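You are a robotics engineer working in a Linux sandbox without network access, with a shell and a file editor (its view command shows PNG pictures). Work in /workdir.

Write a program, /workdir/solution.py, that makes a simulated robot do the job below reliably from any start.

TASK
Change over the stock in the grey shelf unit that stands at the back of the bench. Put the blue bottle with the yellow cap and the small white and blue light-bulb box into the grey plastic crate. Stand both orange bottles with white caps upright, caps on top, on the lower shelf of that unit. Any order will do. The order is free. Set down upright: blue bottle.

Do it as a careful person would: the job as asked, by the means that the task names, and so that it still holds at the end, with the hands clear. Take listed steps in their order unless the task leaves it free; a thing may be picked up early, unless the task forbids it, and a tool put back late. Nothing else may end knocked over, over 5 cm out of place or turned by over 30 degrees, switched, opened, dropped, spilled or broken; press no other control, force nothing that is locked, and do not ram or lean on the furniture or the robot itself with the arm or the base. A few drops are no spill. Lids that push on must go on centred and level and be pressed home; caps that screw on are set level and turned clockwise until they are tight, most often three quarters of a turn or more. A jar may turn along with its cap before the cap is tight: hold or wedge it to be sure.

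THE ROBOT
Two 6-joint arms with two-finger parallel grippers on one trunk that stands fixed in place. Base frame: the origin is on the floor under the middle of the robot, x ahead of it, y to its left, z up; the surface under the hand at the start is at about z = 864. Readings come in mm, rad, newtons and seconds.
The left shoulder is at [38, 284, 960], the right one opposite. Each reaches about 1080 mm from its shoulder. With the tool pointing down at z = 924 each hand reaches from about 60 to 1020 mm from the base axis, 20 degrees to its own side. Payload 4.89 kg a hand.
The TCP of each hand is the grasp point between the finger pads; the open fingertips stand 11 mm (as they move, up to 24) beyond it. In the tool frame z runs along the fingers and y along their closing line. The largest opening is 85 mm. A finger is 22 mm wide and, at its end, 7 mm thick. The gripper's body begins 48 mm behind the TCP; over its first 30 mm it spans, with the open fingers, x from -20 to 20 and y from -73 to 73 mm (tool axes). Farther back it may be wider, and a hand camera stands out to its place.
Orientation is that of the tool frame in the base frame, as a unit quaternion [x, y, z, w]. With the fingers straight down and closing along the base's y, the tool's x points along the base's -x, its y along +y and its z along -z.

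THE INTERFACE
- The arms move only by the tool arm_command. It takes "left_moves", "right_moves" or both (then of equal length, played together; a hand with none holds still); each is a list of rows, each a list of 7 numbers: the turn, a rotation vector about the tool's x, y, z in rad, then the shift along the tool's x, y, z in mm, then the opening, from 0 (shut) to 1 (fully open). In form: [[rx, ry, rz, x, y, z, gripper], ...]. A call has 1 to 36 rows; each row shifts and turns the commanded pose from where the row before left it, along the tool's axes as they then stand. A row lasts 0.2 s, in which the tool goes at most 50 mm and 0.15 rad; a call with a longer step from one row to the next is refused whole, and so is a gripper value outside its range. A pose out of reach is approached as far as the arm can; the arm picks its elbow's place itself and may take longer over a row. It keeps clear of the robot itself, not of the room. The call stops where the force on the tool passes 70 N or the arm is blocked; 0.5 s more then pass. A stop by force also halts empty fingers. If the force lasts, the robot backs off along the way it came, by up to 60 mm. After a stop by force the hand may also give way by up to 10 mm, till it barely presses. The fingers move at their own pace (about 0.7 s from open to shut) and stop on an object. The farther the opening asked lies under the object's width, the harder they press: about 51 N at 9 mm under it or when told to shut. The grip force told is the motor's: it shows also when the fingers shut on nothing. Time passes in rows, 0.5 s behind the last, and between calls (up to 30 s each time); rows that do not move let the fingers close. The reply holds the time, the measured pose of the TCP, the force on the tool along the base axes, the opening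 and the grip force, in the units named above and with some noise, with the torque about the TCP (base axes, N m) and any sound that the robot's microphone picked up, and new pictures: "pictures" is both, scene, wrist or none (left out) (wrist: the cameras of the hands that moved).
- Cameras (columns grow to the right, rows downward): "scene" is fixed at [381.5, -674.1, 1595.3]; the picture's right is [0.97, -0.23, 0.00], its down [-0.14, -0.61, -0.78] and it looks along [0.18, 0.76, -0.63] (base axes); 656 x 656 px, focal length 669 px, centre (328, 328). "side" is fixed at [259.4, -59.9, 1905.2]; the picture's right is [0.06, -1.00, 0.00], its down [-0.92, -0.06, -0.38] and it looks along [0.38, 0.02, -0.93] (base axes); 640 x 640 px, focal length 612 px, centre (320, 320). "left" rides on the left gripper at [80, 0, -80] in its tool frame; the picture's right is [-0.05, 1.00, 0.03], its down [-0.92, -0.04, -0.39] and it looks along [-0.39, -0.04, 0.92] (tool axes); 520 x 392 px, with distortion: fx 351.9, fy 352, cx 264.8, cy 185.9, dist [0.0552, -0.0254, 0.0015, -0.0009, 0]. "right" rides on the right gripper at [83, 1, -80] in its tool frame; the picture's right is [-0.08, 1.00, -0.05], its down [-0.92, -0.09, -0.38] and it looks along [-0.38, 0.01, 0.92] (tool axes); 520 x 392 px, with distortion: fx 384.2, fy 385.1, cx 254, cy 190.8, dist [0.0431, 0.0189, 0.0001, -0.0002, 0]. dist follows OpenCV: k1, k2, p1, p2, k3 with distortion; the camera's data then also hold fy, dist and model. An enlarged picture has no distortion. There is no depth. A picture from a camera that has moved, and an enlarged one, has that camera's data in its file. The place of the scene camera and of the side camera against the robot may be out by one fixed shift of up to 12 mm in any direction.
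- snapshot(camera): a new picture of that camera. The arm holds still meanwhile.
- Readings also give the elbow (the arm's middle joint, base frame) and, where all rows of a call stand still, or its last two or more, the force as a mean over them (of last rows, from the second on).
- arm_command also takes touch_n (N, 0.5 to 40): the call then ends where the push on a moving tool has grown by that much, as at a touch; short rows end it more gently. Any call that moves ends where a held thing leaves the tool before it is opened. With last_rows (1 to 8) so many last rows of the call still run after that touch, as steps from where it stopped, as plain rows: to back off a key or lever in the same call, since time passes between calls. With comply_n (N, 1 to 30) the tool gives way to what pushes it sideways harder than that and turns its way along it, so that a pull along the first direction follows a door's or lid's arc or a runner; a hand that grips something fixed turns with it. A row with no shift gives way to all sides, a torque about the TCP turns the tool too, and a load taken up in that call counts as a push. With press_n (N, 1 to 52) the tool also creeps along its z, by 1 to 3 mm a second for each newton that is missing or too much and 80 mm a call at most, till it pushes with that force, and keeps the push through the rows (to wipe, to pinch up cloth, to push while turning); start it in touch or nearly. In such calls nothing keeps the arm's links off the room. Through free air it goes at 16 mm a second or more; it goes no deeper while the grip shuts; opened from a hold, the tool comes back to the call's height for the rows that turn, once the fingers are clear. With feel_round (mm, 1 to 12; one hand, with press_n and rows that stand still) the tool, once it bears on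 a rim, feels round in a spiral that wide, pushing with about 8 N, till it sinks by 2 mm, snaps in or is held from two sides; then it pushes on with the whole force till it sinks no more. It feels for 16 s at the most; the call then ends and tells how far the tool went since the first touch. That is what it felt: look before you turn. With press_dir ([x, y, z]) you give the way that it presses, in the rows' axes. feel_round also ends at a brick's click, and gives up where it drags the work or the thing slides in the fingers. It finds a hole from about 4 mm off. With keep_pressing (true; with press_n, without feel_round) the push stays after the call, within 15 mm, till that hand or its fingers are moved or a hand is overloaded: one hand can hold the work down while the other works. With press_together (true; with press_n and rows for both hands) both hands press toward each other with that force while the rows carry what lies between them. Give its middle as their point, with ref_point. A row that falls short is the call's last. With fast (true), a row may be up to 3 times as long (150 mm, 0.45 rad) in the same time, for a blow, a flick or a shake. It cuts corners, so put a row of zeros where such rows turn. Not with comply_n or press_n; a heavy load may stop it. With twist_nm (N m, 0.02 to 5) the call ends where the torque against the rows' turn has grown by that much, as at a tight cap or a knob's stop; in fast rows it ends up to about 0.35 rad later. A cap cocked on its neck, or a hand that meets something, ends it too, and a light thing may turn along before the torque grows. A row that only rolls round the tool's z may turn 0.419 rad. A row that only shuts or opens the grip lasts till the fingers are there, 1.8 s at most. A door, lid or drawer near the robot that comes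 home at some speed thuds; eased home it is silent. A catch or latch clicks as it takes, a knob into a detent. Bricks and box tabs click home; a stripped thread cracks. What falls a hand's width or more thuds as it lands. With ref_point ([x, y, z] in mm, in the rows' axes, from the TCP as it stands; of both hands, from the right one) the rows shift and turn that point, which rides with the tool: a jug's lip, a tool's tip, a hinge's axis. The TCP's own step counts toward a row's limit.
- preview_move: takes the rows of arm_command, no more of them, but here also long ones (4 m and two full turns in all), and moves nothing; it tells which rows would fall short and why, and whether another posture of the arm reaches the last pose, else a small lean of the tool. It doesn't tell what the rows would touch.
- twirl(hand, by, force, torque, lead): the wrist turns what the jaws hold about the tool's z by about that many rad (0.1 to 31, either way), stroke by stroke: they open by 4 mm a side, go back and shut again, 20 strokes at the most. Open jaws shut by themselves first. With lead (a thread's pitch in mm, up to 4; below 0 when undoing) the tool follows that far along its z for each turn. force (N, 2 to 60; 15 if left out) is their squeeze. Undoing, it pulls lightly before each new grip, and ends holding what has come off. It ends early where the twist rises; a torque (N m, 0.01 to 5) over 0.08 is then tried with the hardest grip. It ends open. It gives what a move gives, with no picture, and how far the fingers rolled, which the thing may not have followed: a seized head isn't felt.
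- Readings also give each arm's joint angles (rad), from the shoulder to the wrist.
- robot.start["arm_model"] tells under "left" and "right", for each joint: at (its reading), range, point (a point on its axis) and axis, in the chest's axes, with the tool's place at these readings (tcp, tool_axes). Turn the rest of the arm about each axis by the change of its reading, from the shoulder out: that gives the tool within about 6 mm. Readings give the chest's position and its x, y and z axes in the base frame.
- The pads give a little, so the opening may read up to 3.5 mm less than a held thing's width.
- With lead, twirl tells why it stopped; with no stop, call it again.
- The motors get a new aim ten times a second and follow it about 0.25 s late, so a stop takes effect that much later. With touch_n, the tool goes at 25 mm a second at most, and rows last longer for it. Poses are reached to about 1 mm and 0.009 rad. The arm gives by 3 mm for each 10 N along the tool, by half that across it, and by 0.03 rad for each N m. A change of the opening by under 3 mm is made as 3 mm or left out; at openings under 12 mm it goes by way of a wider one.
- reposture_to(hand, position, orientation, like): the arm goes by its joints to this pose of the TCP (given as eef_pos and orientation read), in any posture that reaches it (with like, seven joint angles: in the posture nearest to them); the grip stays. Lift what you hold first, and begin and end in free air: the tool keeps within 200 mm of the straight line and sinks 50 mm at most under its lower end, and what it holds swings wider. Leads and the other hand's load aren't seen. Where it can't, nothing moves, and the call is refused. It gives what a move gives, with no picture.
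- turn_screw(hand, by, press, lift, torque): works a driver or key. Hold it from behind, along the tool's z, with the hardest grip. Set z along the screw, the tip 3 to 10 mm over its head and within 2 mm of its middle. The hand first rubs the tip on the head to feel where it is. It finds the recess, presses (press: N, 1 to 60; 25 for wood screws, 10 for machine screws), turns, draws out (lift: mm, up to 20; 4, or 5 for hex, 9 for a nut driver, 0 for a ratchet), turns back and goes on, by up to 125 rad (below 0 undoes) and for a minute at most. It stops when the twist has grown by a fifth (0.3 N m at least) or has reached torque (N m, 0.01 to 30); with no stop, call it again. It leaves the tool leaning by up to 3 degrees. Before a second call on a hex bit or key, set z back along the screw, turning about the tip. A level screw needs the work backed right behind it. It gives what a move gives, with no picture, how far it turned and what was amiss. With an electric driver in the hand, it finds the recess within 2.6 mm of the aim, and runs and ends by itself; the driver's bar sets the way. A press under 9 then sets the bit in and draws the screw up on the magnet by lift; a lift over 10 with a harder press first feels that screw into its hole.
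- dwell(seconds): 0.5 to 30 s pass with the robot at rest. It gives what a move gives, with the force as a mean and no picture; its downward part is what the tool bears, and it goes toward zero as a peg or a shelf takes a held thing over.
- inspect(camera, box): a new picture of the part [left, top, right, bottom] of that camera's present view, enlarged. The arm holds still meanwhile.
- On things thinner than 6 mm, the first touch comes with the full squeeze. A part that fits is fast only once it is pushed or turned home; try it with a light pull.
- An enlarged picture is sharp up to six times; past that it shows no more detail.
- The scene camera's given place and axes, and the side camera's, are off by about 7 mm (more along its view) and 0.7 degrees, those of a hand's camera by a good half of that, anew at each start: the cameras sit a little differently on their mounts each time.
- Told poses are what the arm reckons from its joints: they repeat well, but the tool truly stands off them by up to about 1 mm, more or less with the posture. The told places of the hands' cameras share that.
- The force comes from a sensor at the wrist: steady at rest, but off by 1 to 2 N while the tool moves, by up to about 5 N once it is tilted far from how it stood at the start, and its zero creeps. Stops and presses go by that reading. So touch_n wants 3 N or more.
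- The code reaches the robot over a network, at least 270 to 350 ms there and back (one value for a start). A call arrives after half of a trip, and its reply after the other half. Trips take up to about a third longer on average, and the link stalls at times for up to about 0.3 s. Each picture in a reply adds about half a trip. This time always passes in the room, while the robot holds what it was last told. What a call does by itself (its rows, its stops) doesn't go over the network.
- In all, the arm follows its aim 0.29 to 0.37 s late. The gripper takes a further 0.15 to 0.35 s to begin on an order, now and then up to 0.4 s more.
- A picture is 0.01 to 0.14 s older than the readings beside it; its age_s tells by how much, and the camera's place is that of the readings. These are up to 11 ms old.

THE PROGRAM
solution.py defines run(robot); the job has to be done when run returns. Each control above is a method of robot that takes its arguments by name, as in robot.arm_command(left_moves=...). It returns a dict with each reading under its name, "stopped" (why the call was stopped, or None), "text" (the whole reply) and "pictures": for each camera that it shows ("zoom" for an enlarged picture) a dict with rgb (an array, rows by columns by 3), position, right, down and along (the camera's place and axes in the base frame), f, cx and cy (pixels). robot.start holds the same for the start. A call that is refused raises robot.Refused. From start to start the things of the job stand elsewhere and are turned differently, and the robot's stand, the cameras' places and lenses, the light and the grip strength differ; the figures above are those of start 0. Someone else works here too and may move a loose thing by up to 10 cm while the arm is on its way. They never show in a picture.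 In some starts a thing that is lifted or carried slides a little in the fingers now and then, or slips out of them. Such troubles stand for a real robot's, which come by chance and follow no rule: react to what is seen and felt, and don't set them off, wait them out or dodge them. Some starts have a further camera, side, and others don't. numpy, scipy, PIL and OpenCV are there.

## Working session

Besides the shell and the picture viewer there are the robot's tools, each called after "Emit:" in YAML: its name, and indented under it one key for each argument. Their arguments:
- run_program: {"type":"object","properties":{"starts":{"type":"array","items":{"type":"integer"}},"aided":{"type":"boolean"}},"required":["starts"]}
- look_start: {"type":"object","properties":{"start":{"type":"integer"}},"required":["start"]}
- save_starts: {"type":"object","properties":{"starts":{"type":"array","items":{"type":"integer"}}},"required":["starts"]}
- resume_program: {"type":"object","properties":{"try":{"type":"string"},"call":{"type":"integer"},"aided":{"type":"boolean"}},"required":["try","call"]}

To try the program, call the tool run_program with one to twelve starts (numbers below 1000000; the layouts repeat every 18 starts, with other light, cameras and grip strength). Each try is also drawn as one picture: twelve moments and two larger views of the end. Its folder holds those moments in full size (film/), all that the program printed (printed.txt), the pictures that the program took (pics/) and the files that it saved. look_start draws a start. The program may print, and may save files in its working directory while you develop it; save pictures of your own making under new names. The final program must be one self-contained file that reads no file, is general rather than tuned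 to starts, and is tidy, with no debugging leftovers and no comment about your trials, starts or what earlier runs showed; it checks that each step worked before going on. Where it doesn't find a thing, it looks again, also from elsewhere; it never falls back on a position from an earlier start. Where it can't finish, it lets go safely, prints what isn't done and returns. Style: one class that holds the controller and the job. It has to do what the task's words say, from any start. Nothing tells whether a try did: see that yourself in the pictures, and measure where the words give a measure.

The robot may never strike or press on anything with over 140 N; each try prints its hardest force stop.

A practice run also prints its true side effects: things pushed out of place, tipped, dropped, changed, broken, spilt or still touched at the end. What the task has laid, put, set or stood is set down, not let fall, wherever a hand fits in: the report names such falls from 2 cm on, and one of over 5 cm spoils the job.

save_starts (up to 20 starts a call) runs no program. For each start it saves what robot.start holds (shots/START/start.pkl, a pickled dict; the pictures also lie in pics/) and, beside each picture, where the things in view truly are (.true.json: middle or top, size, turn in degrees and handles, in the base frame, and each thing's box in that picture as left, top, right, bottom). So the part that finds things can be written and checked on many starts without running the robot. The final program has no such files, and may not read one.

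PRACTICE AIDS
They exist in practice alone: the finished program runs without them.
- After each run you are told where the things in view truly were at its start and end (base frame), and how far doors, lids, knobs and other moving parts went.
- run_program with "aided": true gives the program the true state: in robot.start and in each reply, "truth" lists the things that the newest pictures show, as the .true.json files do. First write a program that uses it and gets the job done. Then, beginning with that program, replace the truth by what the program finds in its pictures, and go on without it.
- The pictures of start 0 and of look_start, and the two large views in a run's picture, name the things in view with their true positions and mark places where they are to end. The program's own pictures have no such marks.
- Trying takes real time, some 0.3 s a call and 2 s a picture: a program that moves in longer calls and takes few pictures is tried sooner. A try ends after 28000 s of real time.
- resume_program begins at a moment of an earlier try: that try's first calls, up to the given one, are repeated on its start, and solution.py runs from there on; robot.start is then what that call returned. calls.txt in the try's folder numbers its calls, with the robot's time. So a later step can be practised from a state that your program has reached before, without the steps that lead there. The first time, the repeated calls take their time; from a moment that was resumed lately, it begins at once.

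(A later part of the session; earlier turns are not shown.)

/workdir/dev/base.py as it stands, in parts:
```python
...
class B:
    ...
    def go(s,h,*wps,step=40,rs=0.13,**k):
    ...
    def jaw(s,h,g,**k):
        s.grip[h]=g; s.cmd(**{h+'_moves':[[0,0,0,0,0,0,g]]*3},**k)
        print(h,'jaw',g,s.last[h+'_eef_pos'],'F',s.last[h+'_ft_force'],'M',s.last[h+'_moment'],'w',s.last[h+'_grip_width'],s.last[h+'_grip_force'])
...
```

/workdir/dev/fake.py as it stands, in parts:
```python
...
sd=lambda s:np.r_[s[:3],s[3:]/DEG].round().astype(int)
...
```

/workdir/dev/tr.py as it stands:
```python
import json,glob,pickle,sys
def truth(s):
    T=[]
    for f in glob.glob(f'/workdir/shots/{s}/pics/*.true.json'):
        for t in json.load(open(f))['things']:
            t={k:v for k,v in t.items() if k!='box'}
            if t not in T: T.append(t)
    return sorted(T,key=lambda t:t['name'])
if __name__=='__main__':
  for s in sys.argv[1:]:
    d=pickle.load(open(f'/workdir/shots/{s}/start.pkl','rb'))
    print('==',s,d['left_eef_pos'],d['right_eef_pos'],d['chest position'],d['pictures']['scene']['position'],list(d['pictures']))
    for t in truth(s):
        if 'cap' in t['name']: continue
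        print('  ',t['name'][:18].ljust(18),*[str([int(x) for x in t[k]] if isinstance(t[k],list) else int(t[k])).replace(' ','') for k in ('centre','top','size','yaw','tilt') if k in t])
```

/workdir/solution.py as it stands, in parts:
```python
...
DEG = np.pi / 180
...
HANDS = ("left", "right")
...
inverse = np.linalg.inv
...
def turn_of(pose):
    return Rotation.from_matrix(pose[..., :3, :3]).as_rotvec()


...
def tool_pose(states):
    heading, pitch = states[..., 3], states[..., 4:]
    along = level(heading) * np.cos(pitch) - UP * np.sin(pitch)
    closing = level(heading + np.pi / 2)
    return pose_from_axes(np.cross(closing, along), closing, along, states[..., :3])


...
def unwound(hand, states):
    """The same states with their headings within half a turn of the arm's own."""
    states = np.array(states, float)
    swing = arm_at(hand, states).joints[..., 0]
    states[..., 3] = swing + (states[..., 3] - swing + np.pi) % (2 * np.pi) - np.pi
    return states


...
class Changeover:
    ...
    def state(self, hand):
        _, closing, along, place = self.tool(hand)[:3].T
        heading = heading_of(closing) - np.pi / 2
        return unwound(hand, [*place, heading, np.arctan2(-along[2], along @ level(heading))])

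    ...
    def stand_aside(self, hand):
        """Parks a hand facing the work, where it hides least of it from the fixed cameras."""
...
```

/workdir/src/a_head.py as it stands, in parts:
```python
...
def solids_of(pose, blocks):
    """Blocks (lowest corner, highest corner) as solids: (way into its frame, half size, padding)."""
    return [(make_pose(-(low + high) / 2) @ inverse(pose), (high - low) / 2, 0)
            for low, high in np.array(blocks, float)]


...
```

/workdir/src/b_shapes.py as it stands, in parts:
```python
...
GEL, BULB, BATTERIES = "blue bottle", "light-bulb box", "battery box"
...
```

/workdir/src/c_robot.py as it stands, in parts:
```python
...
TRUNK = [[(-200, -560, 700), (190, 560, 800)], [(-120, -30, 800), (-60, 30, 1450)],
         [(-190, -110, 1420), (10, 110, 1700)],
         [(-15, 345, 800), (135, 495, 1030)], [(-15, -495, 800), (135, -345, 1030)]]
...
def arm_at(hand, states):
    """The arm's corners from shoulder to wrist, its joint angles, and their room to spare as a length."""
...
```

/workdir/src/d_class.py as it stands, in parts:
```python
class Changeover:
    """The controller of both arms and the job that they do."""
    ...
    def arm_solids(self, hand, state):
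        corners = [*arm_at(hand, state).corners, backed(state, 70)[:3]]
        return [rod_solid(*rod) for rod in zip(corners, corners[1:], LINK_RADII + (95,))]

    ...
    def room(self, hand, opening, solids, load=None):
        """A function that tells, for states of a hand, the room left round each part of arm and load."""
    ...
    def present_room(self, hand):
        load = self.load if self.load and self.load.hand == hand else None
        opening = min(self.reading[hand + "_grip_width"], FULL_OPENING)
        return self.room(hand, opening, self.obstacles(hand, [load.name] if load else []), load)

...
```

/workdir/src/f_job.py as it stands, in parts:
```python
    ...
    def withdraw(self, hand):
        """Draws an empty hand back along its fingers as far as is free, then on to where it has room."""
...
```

View /workdir/runs/006_start8/film.png

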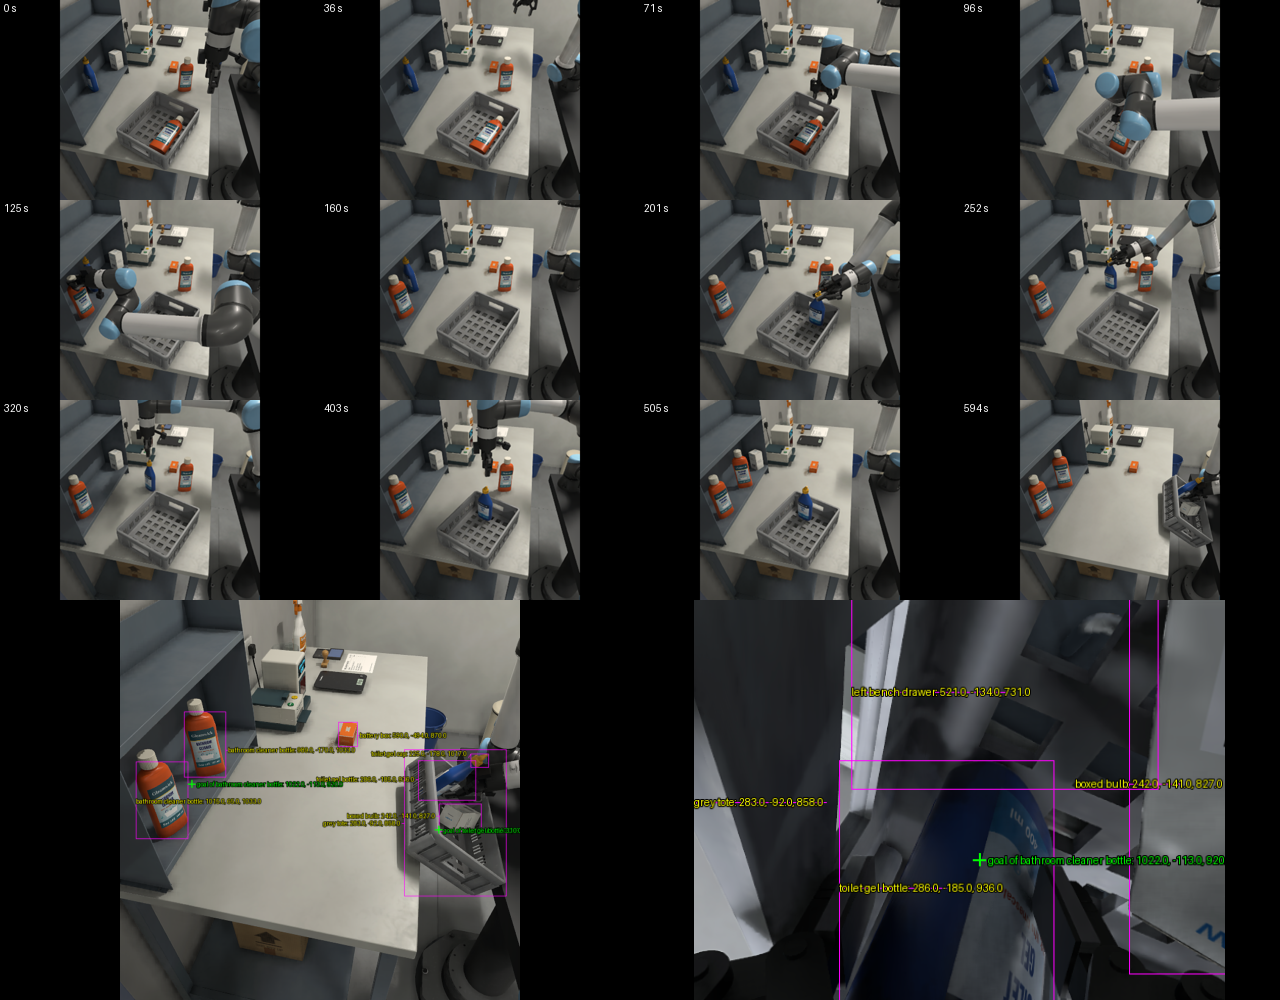

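```bash
cd /workdir && ls runs/006_start8; sed -n '54,68p;343,356p' runs/006_start8/calls.txt | cut -c1-330; cat > dev/logs.py <<'E'
import pickle,cv2
def load(run):
    f=open(f'/workdir/runs/{run}/log.pkl','rb');start=pickle.load(f);L=[]
    while True:
        try: L.append(pickle.load(f))
        except Exception: break
    return start,L
def pic(e): return dict(e['picture'],rgb=cv2.imdecode(e['picture']['rgb'],1))
E
python3 - <<'E'
import sys;sys.path.insert(0,'/workdir/dev')
from logs import *
s,L=load('006_start8')
for e in L:
    if e['group'] in (64,65) and e['camera']=='scene': print(e['call'],e['reading']['text'][:1300],'\n')
E
```

```text
calls.txt
film
film.png
log.pkl
pics
printed.txt
solution.py
54 109.2 s inspect
55 109.7 s inspect
56 111.4 s arm_command
57 114.6 s arm_command
58 116.2 s arm_command
59 117.7 s arm_command
60 119.2 s arm_command
61 120.7 s arm_command
62 122.2 s arm_command
63 123.6 s arm_command
64 125.1 s arm_command
65 126.7 s arm_command
66 128.1 s arm_command
67 128.5 s inspect
68 128.9 s inspect
343 543.6 s inspect
344 545.3 s arm_command
345 547.9 s arm_command
346 549.3 s arm_command
347 551.2 s arm_command
348 553.1 s arm_command
349 554.4 s arm_command
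350 555.5 s arm_command
351 557.1 s arm_command
352 562.0 s arm_command
353 562.3 s inspect
354 562.8 s inspect
355 566.0 s arm_command
356 568.5 s inspect
342 t: 542.4
left_eef_pos: [146.6, 911.7, 1231.1]
left_orientation: [0.461, 0.835, -0.145, 0.263]
left_ft_force: [-0.4, 0.1, 2.0]
left_moment: [0.16, 0.03, 0.06]
left_grip_width: 66.8
left_grip_force: 0.1
left_joint angles: [-1.772, 0.332, 0.0, 0.922, 0.674, 1.367, -2.841]
left_elbow: [39.0, 557.1, 1362.1]
right_eef_pos: [698.0, 122.7, 970.0]
right_orientation: [0.224, 0.838, -0.128, 0.481]
right_ft_force: [2.2, -1.6, 0.4]
right_moment: [0.22, 0.32, 0.03]
right_grip_width: 53.5
right_grip_force: 3.0
right_joint angles: [0.785, 0.909, 0.0, 1.108, 2.438, 2.557, 1.08]
right_elbow: [292.1, -178.0, 1221.0]
right joints allow a turn about the tool's z of: [1.92, -4.014]
chest position: [-0.0, -0.2, 959.9]
chest axes: [[1.0, 0.0, 0.0], [0.0, 1.0, 0.0], [0.0, 0.0, 1.0]] 

353 t: 562.0
left_eef_pos: [146.5, 911.8, 1231.0]
left_orientation: [0.461, 0.835, -0.145, 0.263]
left_ft_force: [-0.4, 0.1, 1.4]
left_moment: [0.1, -0.03, 0.07]
left_grip_width: 66.8
left_grip_force: 0.1
left_joint angles: [-1.772, 0.332, 0.0, 0.922, 0.674, 1.367, -2.841]
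left_elbow: [39.0, 557.1, 1362.1]
right_eef_pos: [278.4, -200.4, 902.7]
right_orientation: [-0.09, 0.846, -0.171, 0.497]
right_ft_force: [-2.1, 2.8, 2.7]
right_moment: [0.11, 0.17, -0.06]
right_grip_width: 86.0
right_grip_force: 0.9
right_joint angles: [1.019, 0.417, 0.0, 2.787, 3.773, 2.581, 0.485]
right_elbow: [143.8, -270.0, 1348.9]
right hand out of reach, approached as far as the arm can: row 20 (row 20: the arm would meet the robot's body; short by 5.0 mm and 0.017 rad)
right joints allow a turn about the tool's z of: [2.443, -3.491]
chest position: [-0.1, -0.1, 959.9]
chest axes: [[1.0, 0.0, 0.0002], [0.0, 1.0, -0.0001], [-0.0002, 0.0001, 1.0]] 
```

```bash
cd /workdir && cat > /tmp/e.py <<'E'
import sys;sys.path.insert(0,'/workdir/dev')
from fake import *
from logs import *
s,L=load('006_start8')
e=[e for e in L if e['group']==64][-1]
j=Changeover(SimpleNamespace(start=s));j.surveyed=True;j.poses=e['poses'];j.reading=dict(e['reading']);j.reading['right_grip_width']=85;j.reading['right_eef_pos'][2]=963
j.poses[BULB][2,3]-=7
def f(h,p,*a,**k):
    r=j.present_room(h)(p)
    for q,g,jo in zip(p,r,arm_at(h,p).joints): print(sd(q),g.min().round(),g.argmin(),g[-3:],jo.round(2).tolist())
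j.follow=f;j.withdraw('right')
print([ (e['group'],e['reading'].get('left_mean force'),e['reading'].get('right_mean force')) for e in L if 'mean' in e['reading']['text']][:3])
for e in L:
    for l in e['reading']['text'].split('\n'):
        if 'short' in l and e['camera']=='scene': print(e['call'],l)
E
python3 /tmp/e.py
```

```text
[698 123 963 -30  30] 11.0 36 [ 66.7 353.4  39.2] [0.79, 0.92, 1.11, 2.45, 2.56, 1.08]
[694 125 965 -30  30] 11.0 36 [ 66.3 354.2  39.1] [0.79, 0.91, 1.11, 2.44, 2.56, 1.09]
[691 127 968 -30  30] 11.0 36 [ 65.9 355.   39. ] [0.8, 0.91, 1.11, 2.43, 2.56, 1.1]
[687 129 970 -30  30] 11.0 36 [ 65.5 355.8  38.9] [0.8, 0.9, 1.11, 2.42, 2.56, 1.11]
[687 129 970 -30  30] 11.0 36 [ 65.5 355.8  38.9] [0.8, 0.9, 1.11, 2.42, 2.56, 1.11]
[684 129 970 -30  29] 10.0 65 [ 62.5 355.   38. ] [0.81, 0.9, 1.13, 2.43, 2.58, 1.11]
[684 129 970 -30  28] 10.0 65 [ 58.7 353.7  36.9] [0.81, 0.91, 1.13, 2.45, 2.6, 1.1]
[684 129 970 -30  27] 11.0 65 [ 55.  352.3  35.9] [0.81, 0.92, 1.13, 2.47, 2.62, 1.09]
[684 129 970 -30  26] 12.0 24 [ 51.2 350.8  34.9] [0.82, 0.92, 1.13, 2.5, 2.63, 1.07]
[684 129 974 -30  25] 12.0 24 [ 48.6 350.1  34.2] [0.82, 0.93, 1.13, 2.51, 2.65, 1.06]
[684 129 979 -30  25] 12.0 24 [ 48.6 350.7  34.2] [0.82, 0.92, 1.13, 2.5, 2.65, 1.06]
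[684 129 984 -30  25] 12.0 0 [ 48.6 351.4  34.2] [0.82, 0.91, 1.12, 2.49, 2.65, 1.06]
[684 129 989 -30  25] 12.0 0 [ 48.6 352.   34.2] [0.82, 0.91, 1.12, 2.48, 2.65, 1.06]
[684 129 994 -30  25] 12.0 65 [ 48.6 352.6  34.2] [0.82, 0.9, 1.12, 2.47, 2.65, 1.06]
[684 129 999 -30  25] 12.0 65 [ 48.6 353.3  34.2] [0.82, 0.9, 1.11, 2.46, 2.65, 1.06]
[ 687  129 1002  -30   25] 14.0 12 [ 48.9 353.6  34.2] [0.81, 0.9, 1.1, 2.46, 2.65, 1.06]
[ 687  129 1007  -30   25] 17.0 65 [ 48.9 354.2  34.2] [0.81, 0.89, 1.1, 2.45, 2.65, 1.06]
[ 691  129 1011  -30   25] 19.0 12 [ 49.1 354.6  34.3] [0.81, 0.9, 1.09, 2.45, 2.64, 1.05]
[ 691  129 1016  -30   25] 23.0 65 [ 49.1 355.2  34.3] [0.81, 0.89, 1.08, 2.44, 2.64, 1.05]
[ 691  129 1021  -30   25] 25.0 65 [ 49.1 355.9  34.3] [0.81, 0.89, 1.08, 2.43, 2.64, 1.05]
[ 694  129 1024  -30   25] 29.0 65 [ 49.4 356.2  34.4] [0.81, 0.89, 1.06, 2.42, 2.64, 1.05]
[ 698  129 1028  -30   25] 33.0 12 [ 49.7 356.6  34.5] [0.8, 0.89, 1.05, 2.42, 2.64, 1.04]
[(18, [-1.62, 0.26, -2.31], [0.9, 0.06, -0.09]), (18, [-1.62, 0.26, -2.31], [0.9, 0.06, -0.09]), (18, [-1.62, 0.26, -2.31], [0.9, 0.06, -0.09])]
353 right hand out of reach, approached as far as the arm can: row 20 (row 20: the arm would meet the robot's body; short by 5.0 mm and 0.017 rad)
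```

```bash
cd /workdir && cat dev/base.py > solution.py && cat >> solution.py <<'E'
def run(robot):
    b=B(robot);b.hp['right']=(-30,30)
    def pr(): print([l for l in b.last['text'].split('\n') if not l.startswith(('left','chest','right_elbow','right joints'))],b.last['stopped'],'\n')
    pr()
    b.jaw('right',59.5/85);pr()
    b.jaw('right',1.);pr()
    b.go('right',(687,129,970,-30,30),(684,129,974,-30,25),(684,129,999,-30,25),(698,129,1028,-30,25),step=11,rs=.044);pr()
E
```

```text
(no output)
```

Emit:
resume_program:
  try: "006_start8"
  call: 346
  aided: true

```text
start 8: the program ran to its end; ended at 555 s after 3 calls; force stops 0; side effects: none; picture: runs/007_start8/film.png
truly, at the start (base frame, mm): bathroom cleaner bottle middle [586.0, 121.0, 885.0], turned 153.0 degrees; lower display shelf top [1022.0, -113.0, 920.0], turned -97.0 degrees; boxed bulb middle [970.0, -376.0, 978.0], turned -29.0 degrees; tote top [632.0, 98.0, 862.0], turned -117.0 degrees; toilet gel bottle middle [1050.0, -136.0, 1014.0], turned 139.0 degrees; bathroom cleaner bottle middle [513.0, -264.0, 963.0], turned -169.0 degrees; bathroom cleaner cap middle [513.0, -264.0, 1065.0], turned -169.0 degrees; bathroom cleaner cap middle [540.0, 31.0, 885.0], turned 153.0 degrees; grey tote middle [632.0, 98.0, 905.0], turned -117.0 degrees
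truly, at the end (base frame, mm): bathroom cleaner bottle middle [1015.0, 65.0, 1033.0], turned -119.0 degrees; lower display shelf top [1022.0, -113.0, 920.0], turned -97.0 degrees; boxed bulb middle [696.0, 120.0, 920.0]; tote top [632.0, 98.0, 862.0], turned -117.0 degrees; toilet gel bottle middle [618.0, -7.0, 956.0], turned 150.0 degrees; bathroom cleaner bottle middle [989.0, -170.0, 1033.0], turned -154.0 degrees; grey tote middle [632.0, 98.0, 905.0], turned -117.0 degrees; toilet gel cap middle [618.0, -7.0, 1057.0], turned 150.0 degrees; bathroom cleaner cap middle [1015.0, 65.0, 1135.0], turned -114.0 degrees; left bench drawer middle [521.0, -134.0, 731.0], slid to 0.0 (shut 0.0, open 330.0)
truly, parts that move: print key slides from 0 (shut) to 2 (open) mm: -0 at the start, -0 to -0 on the way, -0 at the end; left bench drawer slides from 0 (shut) to 330 (open) mm: 0 at the start, 0 to 0 on the way, 0 at the end; clear key slides from 0 (shut) to 2 (open) mm: -0 at the start, -0 to -0 on the way, -0 at the end; labeller roll lid turns from 0 (shut) to 105 (open) degrees: -0 at the start, -0 to -0 on the way, -0 at the end
['t: 549.3', 'right_eef_pos: [697.9, 123.0, 963.2]', 'right_orientation: [0.223, 0.838, -0.128, 0.482]', 'right_ft_force: [1.7, -1.3, 2.6]', 'right_mean force: [1.64, -1.39, 2.54]', 'right_moment: [0.14, 0.3, -0.04]', 'right_grip_width: 53.5', 'right_grip_force: 3.5', 'right_joint angles: [0.785, 0.918, 0.0, 1.112, 2.45, 2.557, 1.079]'] None 

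right jaw 0.7 [697.6, 123.1, 962.5] F [2.0, -1.4, 1.0] M [0.18, 0.33, -0.02] w 59.5 0.1
['t: 551.2', 'right_eef_pos: [697.6, 123.1, 962.5]', 'right_orientation: [0.223, 0.838, -0.128, 0.482]', 'right_ft_force: [2.0, -1.4, 1.0]', 'right_mean force: [2.04, -1.41, 1.49]', 'right_moment: [0.18, 0.33, -0.02]', 'right_grip_width: 59.5', 'right_grip_force: 0.1', 'right_joint angles: [0.787, 0.92, 0.0, 1.112, 2.452, 2.557, 1.08]'] None 

right jaw 1.0 [697.5, 123.1, 962.5] F [2.4, -1.2, 0.9] M [0.18, 0.34, -0.05] w 85.2 0.1
['t: 553.1', 'right_eef_pos: [697.5, 123.1, 962.5]', 'right_orientation: [0.223, 0.838, -0.128, 0.482]', 'right_ft_force: [2.4, -1.2, 0.9]', 'right_mean force: [2.29, -1.33, 1.01]', 'right_moment: [0.18, 0.34, -0.05]', 'right_grip_width: 85.2', 'right_grip_force: 0.1', 'right_joint angles: [0.787, 0.92, 0.0, 1.112, 2.452, 2.557, 1.08]'] None 

right go [ 698.  129. 1028.  -30.   25.] err [ -5.   -3.4 -62.7] [-0.2   5.19 -0.08] q [0.792, 0.913, 0.0, 1.114, 2.438, 2.56, 1.091] F [2.6, -1.3, 0.3] M [0.15, 0.28, -0.04] w 85.2 0.0 t 554.4
['t: 554.4', 'right_eef_pos: [693.0, 125.6, 965.3]', 'right_orientation: [0.223, 0.838, -0.128, 0.482]', 'right_ft_force: [2.6, -1.3, 0.3]', 'right_moment: [0.15, 0.28, -0.04]', 'right_grip_width: 85.2', 'right_grip_force: 0.0', 'right_joint angles: [0.792, 0.913, 0.0, 1.114, 2.438, 2.56, 1.091]', "right hand out of reach, approached as far as the arm can: row 2 (row 2: the arm would meet the robot's body; short by 6.0 mm and 0.0 rad)"] None
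```

```bash
cd /workdir && cat src/[a-f]_*.py > solution.py && cat >> solution.py <<'E'
import pickle,time
def run(robot):
    j=Changeover(robot);r=np.random.default_rng(1);out=[];t=time.time()
    for phase in (0,1):
      for h in HANDS:
        s0=j.state(h);sg=1 if h=='left' else -1
        for k in range(60 if phase==0 else 220):
            while True:
                g=unwound(h,[r.uniform(150,1050),sg*r.uniform(-400,900),r.uniform(880,1400),r.uniform(-3.14,3.14),r.uniform(-10,110)*DEG*r.choice([.4,1])])
                p=np.linspace(s0,g,31);a=arm_at(h,p)
                if a.spare.min()>0: break
            T=tool_pose(p);m=inverse(T[:-1])@T[1:]
            rep=robot.preview_move(**{h+'_moves':np.c_[turn_of(m),m[:,:3,3],np.ones(30)].tolist()})
            if k<2 and phase==0: print(rep)
            out.append((h,p,j.state(HANDS[h=='left']),rep['text']))
      pickle.dump((robot.start,out),open('prev.pkl','wb'));print(time.time()-t)
      if phase==0:
        for h in HANDS: j.stand_aside(h)
E
```

```text
(no output)
```

Emit:
run_program:
  starts: [8,3]
  aided: true

```text
start 8: the program ran to its end; ended at 188 s after 562 calls; force stops 0; side effects: none; picture: runs/008_start8/film.png
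truly, at the start (base frame, mm): bathroom cleaner bottle middle [586.0, 121.0, 885.0], turned 153.0 degrees; lower display shelf top [1022.0, -113.0, 920.0], turned -97.0 degrees; boxed bulb middle [970.0, -376.0, 978.0], turned -29.0 degrees; tote top [632.0, 98.0, 862.0], turned -117.0 degrees; toilet gel bottle middle [1050.0, -136.0, 1014.0], turned 139.0 degrees; bathroom cleaner bottle middle [513.0, -264.0, 963.0], turned -169.0 degrees; bathroom cleaner cap middle [513.0, -264.0, 1065.0], turned -169.0 degrees; bathroom cleaner cap middle [540.0, 31.0, 885.0], turned 153.0 degrees; grey tote middle [632.0, 98.0, 905.0], turned -117.0 degrees
truly, at the end (base frame, mm): bathroom cleaner bottle middle [586.0, 121.0, 885.0], turned 153.0 degrees; lower display shelf top [1022.0, -113.0, 920.0], turned -97.0 degrees; boxed bulb middle [970.0, -376.0, 978.0], turned -29.0 degrees; tote top [632.0, 98.0, 862.0], turned -117.0 degrees; toilet gel bottle middle [1050.0, -136.0, 1014.0], turned 139.0 degrees; bathroom cleaner bottle middle [513.0, -264.0, 963.0], turned -169.0 degrees; bathroom cleaner cap middle [513.0, -264.0, 1065.0], turned -169.0 degrees; battery box middle [590.0, -494.0, 870.0], turned -97.0 degrees
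e': 'boxed bulb', 'centre': [970.0, -376.0, 978.0], 'size': [60.0, 60.0, 115.0], 'yaw': -29.0, 'tilt': 0, 'foot_top_z': [920.0, 1035.0]}, {'name': 'tote', 'top': [632.0, 98.0, 862.0], 'size': [292.0, 232.0], 'yaw': -117.0}, {'name': 'toilet gel bottle', 'centre': [1050.0, -136.0, 1014.0], 'size': [80.0, 45.0, 188.0], 'yaw': 139.0, 'tilt': 0, 'foot_top_z': [920.0, 1108.0]}, {'name': 'bathroom cleaner bottle', 'centre': [513.0, -264.0, 963.0], 'size': [86.0, 45.0, 226.0], 'yaw': -169.0, 'tilt': 0, 'foot_top_z': [850.0, 1076.0]}, {'name': 'bathroom cleaner cap', 'centre': [513.0, -264.0, 1065.0], 'size': [37.0, 37.0, 30.0], 'yaw': -169.0, 'tilt': 0, 'foot_top_z': [1050.0, 1080.0]}, {'name': 'bathroom cleaner cap', 'centre': [540.0, 31.0, 885.0], 'size': [37.0, 37.0, 30.0], 'yaw': 153.0, 'tilt': 90, 'foot_top_z': [866.0, 904.0]}, {'name': 'grey tote', 'centre': [632.0, 98.0, 905.0], 'size': [330.0, 270.0, 110.0], 'yaw': -117.0, 'tilt': 0, 'foot_top_z': [850.0, 960.0], 'handles': [[705.0, 240.0, 945.0], [560.0, -45.0, 945.0]]}], 'pictures': {}}
{'stopped': None, 'text': 'every row is in reach', 'every row is in reach': '', 'truth': [{'name': 'bathroom cleaner bottle', 'centre': [586.0, 121.0, 885.0], 'size': [86.0, 45.0, 226.0], 'yaw': 153.0, 'tilt': 90, 'foot_top_z': [860.0, 909.0]}, {'name': 'lower display shelf', 'top': [1022.0, -113.0, 920.0], 'size': [580.0, 150.0], 'yaw': -97.0}, {'name': 'boxed bulb', 'centre': [970.0, -376.0, 978.0], 'size': [60.0, 60.0, 115.0], 'yaw': -29.0, 'tilt': 0, 'foot_top_z': [920.0, 1035.0]}, {'name': 'tote', 'top': [632.0, 98.0, 862.0], 'size': [292.0, 232.0], 'yaw': -117.0}, {'name': 'toilet gel bottle', 'centre': [1050.0, -136.0, 1014.0], 'size': [80.0, 45.0, 188.0], 'yaw': 139.0, 'tilt': 0, 'foot_top_z': [920.0, 1108.0]}, {'name': 'bathroom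 cleaner bottle', 'centre': [513.0, -264.0, 963.0], 'size': [86.0, 45.0, 226.0], 'yaw': -169.0, 'tilt': 0, 'foot_top_z': [850.0, 1076.0]}, {'name': 'bathroom cleaner cap', 'centre': [513.0, -264.0, 1065.0], 'size': [37.0, 37.0, 30.0], 'yaw': -169.0, 'tilt': 0, 'foot_top_z': [1050.0, 1080.0]}, {'name': 'bathroom cleaner cap', 'centre': [540.0, 31.0, 885.0], 'size': [37.0, 37.0, 30.0], 'yaw': 153.0, 'tilt': 90, 'foot_top_z': [866.0, 904.0]}, {'name': 'grey tote', 'centre': [632.0, 98.0, 905.0], 'size': [330.0, 270.0, 110.0], 'yaw': -117.0, 'tilt': 0, 'foot_top_z': [850.0, 960.0], 'handles': [[705.0, 240.0, 945.0], [560.0, -45.0, 945.0]]}], 'pictures': {}}
44.34235596656799
212.789315700531

start 3: the program ran to its end; ended at 180 s after 563 calls; force stops 0; side effects: none; picture: runs/008_start3/film.png
truly, at the start (base frame, mm): bathroom cleaner bottle middle [642.0, 39.0, 888.0], turned -79.0 degrees; lower display shelf top [926.0, -39.0, 924.0], turned -93.0 degrees; boxed bulb middle [967.0, -26.0, 981.0], turned -81.0 degrees; tote top [631.0, 90.0, 865.0], turned 11.0 degrees; toilet gel bottle middle [889.0, 197.0, 1017.0], turned 131.0 degrees; bathroom cleaner bottle middle [405.0, -485.0, 966.0], turned 49.0 degrees; bathroom cleaner cap middle [405.0, -485.0, 1068.0], turned 49.0 degrees; grey tote middle [631.0, 90.0, 908.0], turned 11.0 degrees
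truly, at the end (base frame, mm): bathroom cleaner bottle middle [642.0, 39.0, 888.0], turned -79.0 degrees; lower display shelf top [926.0, -39.0, 924.0], turned -93.0 degrees; boxed bulb middle [967.0, -26.0, 981.0], turned -81.0 degrees; tote top [631.0, 90.0, 865.0], turned 11.0 degrees; toilet gel bottle middle [889.0, 197.0, 1017.0], turned 131.0 degrees; bathroom cleaner bottle middle [405.0, -485.0, 966.0], turned 49.0 degrees; white basket middle [764.0, 786.0, 1348.0], turned -91.0 degrees
 'every row is in reach', 'every row is in reach': '', 'truth': [{'name': 'bathroom cleaner bottle', 'centre': [642.0, 39.0, 888.0], 'size': [86.0, 45.0, 226.0], 'yaw': -79.0, 'tilt': 90, 'foot_top_z': [864.0, 913.0]}, {'name': 'lower display shelf', 'top': [926.0, -39.0, 924.0], 'size': [580.0, 150.0], 'yaw': -93.0}, {'name': 'boxed bulb', 'centre': [967.0, -26.0, 981.0], 'size': [60.0, 60.0, 115.0], 'yaw': -81.0, 'tilt': 0, 'foot_top_z': [923.0, 1038.0]}, {'name': 'tote', 'top': [631.0, 90.0, 865.0], 'size': [292.0, 232.0], 'yaw': 11.0}, {'name': 'toilet gel bottle', 'centre': [889.0, 197.0, 1017.0], 'size': [80.0, 45.0, 188.0], 'yaw': 131.0, 'tilt': 0, 'foot_top_z': [923.0, 1111.0]}, {'name': 'bathroom cleaner bottle', 'centre': [405.0, -485.0, 966.0], 'size': [86.0, 45.0, 226.0], 'yaw': 49.0, 'tilt': 0, 'foot_top_z': [853.0, 1079.0]}, {'name': 'bathroom cleaner cap', 'centre': [405.0, -485.0, 1068.0], 'size': [37.0, 37.0, 30.0], 'yaw': 49.0, 'tilt': 0, 'foot_top_z': [1053.0, 1083.0]}, {'name': 'grey tote', 'centre': [631.0, 90.0, 908.0], 'size': [330.0, 270.0, 110.0], 'yaw': 11.0, 'tilt': 0, 'foot_top_z': [853.0, 963.0], 'handles': [[474.0, 59.0, 948.0], [788.0, 122.0, 948.0]]}], 'pictures': {}}
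{'stopped': None, 'text': 'every row is in reach', 'every row is in reach': '', 'truth': [{'name': 'bathroom cleaner bottle', 'centre': [642.0, 39.0, 888.0], 'size': [86.0, 45.0, 226.0], 'yaw': -79.0, 'tilt': 90, 'foot_top_z': [864.0, 913.0]}, {'name': 'lower display shelf', 'top': [926.0, -39.0, 924.0], 'size': [580.0, 150.0], 'yaw': -93.0}, {'name': 'boxed bulb', 'centre': [967.0, -26.0, 981.0], 'size': [60.0, 60.0, 115.0], 'yaw': -81.0, 'tilt': 0, 'foot_top_z': [923.0, 1038.0]}, {'name': 'tote', 'top': [631.0, 90.0, 865.0], 'size': [292.0, 232.0], 'yaw': 11.0}, {'name': 'toilet gel bottle', 'centre': [889.0, 197.0, 1017.0], 'size': [80.0, 45.0, 188.0], 'yaw': 131.0, 'tilt': 0, 'foot_top_z': [923.0, 1111.0]}, {'name': 'bathroom cleaner bottle', 'centre': [405.0, -485.0, 966.0], 'size': [86.0, 45.0, 226.0], 'yaw': 49.0, 'tilt': 0, 'foot_top_z': [853.0, 1079.0]}, {'name': 'bathroom cleaner cap', 'centre': [405.0, -485.0, 1068.0], 'size': [37.0, 37.0, 30.0], 'yaw': 49.0, 'tilt': 0, 'foot_top_z': [1053.0, 1083.0]}, {'name': 'grey tote', 'centre': [631.0, 90.0, 908.0], 'size': [330.0, 270.0, 110.0], 'yaw': 11.0, 'tilt': 0, 'foot_top_z': [853.0, 963.0], 'handles': [[474.0, 59.0, 948.0], [788.0, 122.0, 948.0]]}], 'pictures': {}}
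41.384331703186035
211.9243996143341
```

```bash
cd /workdir && cat > dev/prev.py <<'E'
import sys,re;sys.path.insert(0,'/workdir/dev')
from fake import *
from collections import Counter
C=Counter();OK=[];BAD=[]
for run in ('008_start8','008_start3'):
    st,out=pickle.load(open(f'/workdir/runs/{run}/prev.pkl','rb'));j=Changeover(SimpleNamespace(start=st))
    for h,p,o,text in out:
        m=re.search(r'\(row (\d+): ([^;)]*)',text)
        if not m and 'every' not in text: print(text)
        C[m and m[2]]+=1
        if m and C[m[2]]==1: print(text)
        n=int(re.search(r'\d+',text)[0]) if m else 31
        oh=HANDS[h=='left']
        g1=j.room(h,85,j.arm_solids(oh,o))(p);g2=j.room(h,85,solids_of(np.eye(4),TRUNK))(p)
        F=np.c_[arm_at(h,p).joints,g1[:,:-3].min(1),g2[:,:-3].min(1),g1[:,-2:]]
        OK+=list(F[:n])
        if m: BAD.append(np.r_[F[n],'body' in m[2]])
OK,BAD=np.array(OK),np.array(BAD);print(C)
np.set_printoptions(precision=2)
B=BAD[BAD[:,6:9].min(1)>8]
print(len(BAD),len(B));print(B[np.argsort(-B[:,9])][:45])
im=np.full((500,1400,3),255,'u1')
for A,c,r in((OK,(0,180,0),1),(B,(0,0,255),3)):
    for f in A:
        cv2.circle(im,(int((f[3]+1)*120),int(f[4]*160)),r,c,-1)
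        if f[4]>2 : cv2.circle(im,(int(700+(f[5]+3.1)*110),int(f[9]*3+100)),r,c,-1)
cv2.imwrite('/workdir/pics/m1.png',im)
E
python3 dev/prev.py
```

```text
left hand would fall short: row 23, 24, 25, 26, 27, 28, 29, 30 (row 23: the arm would meet the robot's body; short by 16.0 mm and 0.052 rad; another posture of the arm reaches the last pose)
left hand would fall short: row 15, 16, 17, 18, 19, 20, 21, 22, 23, 24, 25, 26, 27, 28, 29, 30 (row 15: the arm would meet the other arm; short by 9.0 mm and 0.017 rad; another posture of the arm reaches the last pose)
Counter({None: 1038, "the arm would meet the robot's body": 60, 'the arm would meet the other arm': 22})
82 56
[[ -1.12  -0.04   1.68   2.76   1.83  -0.12  27.96  49.8  321.05  70.71   0.  ]
 [  0.78   0.13   1.38   1.95   0.53  -1.07  20.24  85.07 381.82  60.78   0.  ]
 [  0.75   0.46   0.73   0.62   0.4   -2.19  39.16  85.11 335.01  59.81   0.  ]
 [ -0.56   0.1    2.01   2.41   2.55   1.22 543.14  83.62 340.57  39.68   1.  ]
 [  0.48  -0.29   2.08   2.2    2.56  -1.09 416.58  80.24 338.84  39.23   1.  ]
 [  0.48  -0.29   2.08   2.2    2.56  -1.1  416.86  80.54 338.3   39.14   1.  ]
 [ -1.18  -0.16   2.01   2.08   2.56   1.29 462.61  83.6  352.56  38.9    1.  ]
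 [ -0.44   0.11   1.32   2.08   2.56  -0.84 354.91  91.3  375.9   38.82   1.  ]
 [ -0.44   0.11   1.32   2.08   2.56  -0.84 510.58  91.3  375.9   38.82   1.  ]
 [ -0.46   0.14   1.94   2.28   2.56   1.34 479.89  83.41 354.66  38.72   1.  ]
 [ -0.78   0.38   1.35   2.13   2.57  -1.11 303.    75.18 373.04  38.52   1.  ]
 [ -0.78   0.38   1.35   2.13   2.57  -1.11 198.19  75.18 373.04  38.52   1.  ]
 [  0.16   0.2    1.87   2.59   2.57  -0.98 450.43  86.38 341.04  38.2    1.  ]
 [  0.16   0.2    1.87   2.59   2.57  -0.98 616.38  86.38 341.04  38.2    1.  ]
 [ -0.12   0.36   1.79   2.36   2.58  -1.33 595.35  85.3  359.31  37.99   1.  ]
 [  1.27   0.17   1.46   2.21   2.58   0.91  32.04  24.45 368.85  37.97   1.  ]
 [ -0.12   0.4    1.82   2.4    2.58  -1.35 419.72  82.98 355.8   37.83   1.  ]
 [ -0.64  -0.28   2.08   2.24   2.58   1.07 489.65  82.97 337.7   37.8    1.  ]
 [ -0.69  -0.12   1.7    1.91   2.58   1.19 438.87  86.91 382.61  37.78   1.  ]
 [  0.04   0.42   1.71   2.38   2.58  -1.28 375.97  76.89 358.79  37.72   1.  ]
 [ -0.17   0.27   1.81   2.3    2.58  -1.3  588.92  90.32 362.24  37.71   1.  ]
 [  0.03   0.43   1.71   2.38   2.58  -1.29 382.94  76.37 358.73  37.62   1.  ]
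 [  0.29  -0.14   2.25   2.63   2.59  -0.97 588.79  93.01 292.63  37.52   1.  ]
 [ -0.17   0.32   1.85   2.37   2.59  -1.33 414.52  88.33 356.67  37.48   1.  ]
 [  0.71  -0.45   2.06   1.83   2.59  -1.31 369.85  52.73 315.78  37.32   1.  ]
 [ -1.2   -0.1    1.92   1.89   2.59   1.49 564.34  86.7  365.89  37.15   1.  ]
 [  0.7   -0.45   2.07   1.82   2.59  -1.34 370.03  53.26 323.1   37.15   1.  ]
 [  0.25  -0.13   1.76   1.75   2.6   -1.43 432.59  93.21 383.39  36.8    1.  ]
 [  0.29  -0.04   2.32   2.78   2.6   -1.01 437.47  92.27 269.53  36.78   1.  ]
 [  1.07  -0.14   1.83   2.07   2.6   -1.14 623.76  82.87 371.8   36.58   1.  ]
 [  1.07  -0.14   1.84   2.08   2.6   -1.14 452.87  82.94 370.63  36.53   1.  ]
 [  0.13   0.13   1.44   2.03   2.61   1.06 515.96  93.1  378.5   36.38   1.  ]
 [ -0.8   -0.09   1.66   1.84   2.61   1.26 533.32  84.19 385.1   36.16   1.  ]
 [ -0.37  -0.36   2.07   2.01   2.62   1.23 421.55  80.   335.19  35.6    1.  ]
 [ -0.25   0.14   2.42   2.76   2.62   1.34 458.51  87.45 247.39  35.46   1.  ]
 [ -0.85   0.08   2.26   2.44   2.63  -1.47 222.45  83.76 296.43  35.29   1.  ]
 [ -0.85   0.11   2.26   2.45   2.63  -1.47 227.66  83.72 297.    35.28   1.  ]
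 [ -0.44  -0.2    1.97   1.97   2.63   1.34 424.51  91.97 360.04  35.23   1.  ]
 [  0.2   -0.16   1.85   2.06   2.63  -1.16 590.58  93.   370.62  35.11   1.  ]
 [ -0.47  -0.27   1.91   2.11   2.63  -1.04 504.36  79.86 363.88  34.9    1.  ]
 [  0.2   -0.13   1.94   2.14   2.64  -1.2  434.96  93.26 359.58  34.72   1.  ]
 [ -0.47  -0.26   1.96   2.16   2.64  -1.06 326.17  80.04 357.31  34.65   1.  ]
 [ -0.31   0.01   1.84   2.41   2.65  -0.95 562.    91.52 355.07  33.91   1.  ]
 [ -0.36   0.     2.44   3.03   2.66  -0.92 532.5   90.48 229.89  33.58   1.  ]
 [ -0.31   0.04   1.9    2.49   2.66  -0.98 416.12  92.16 347.02  33.41   1.  ]]
```

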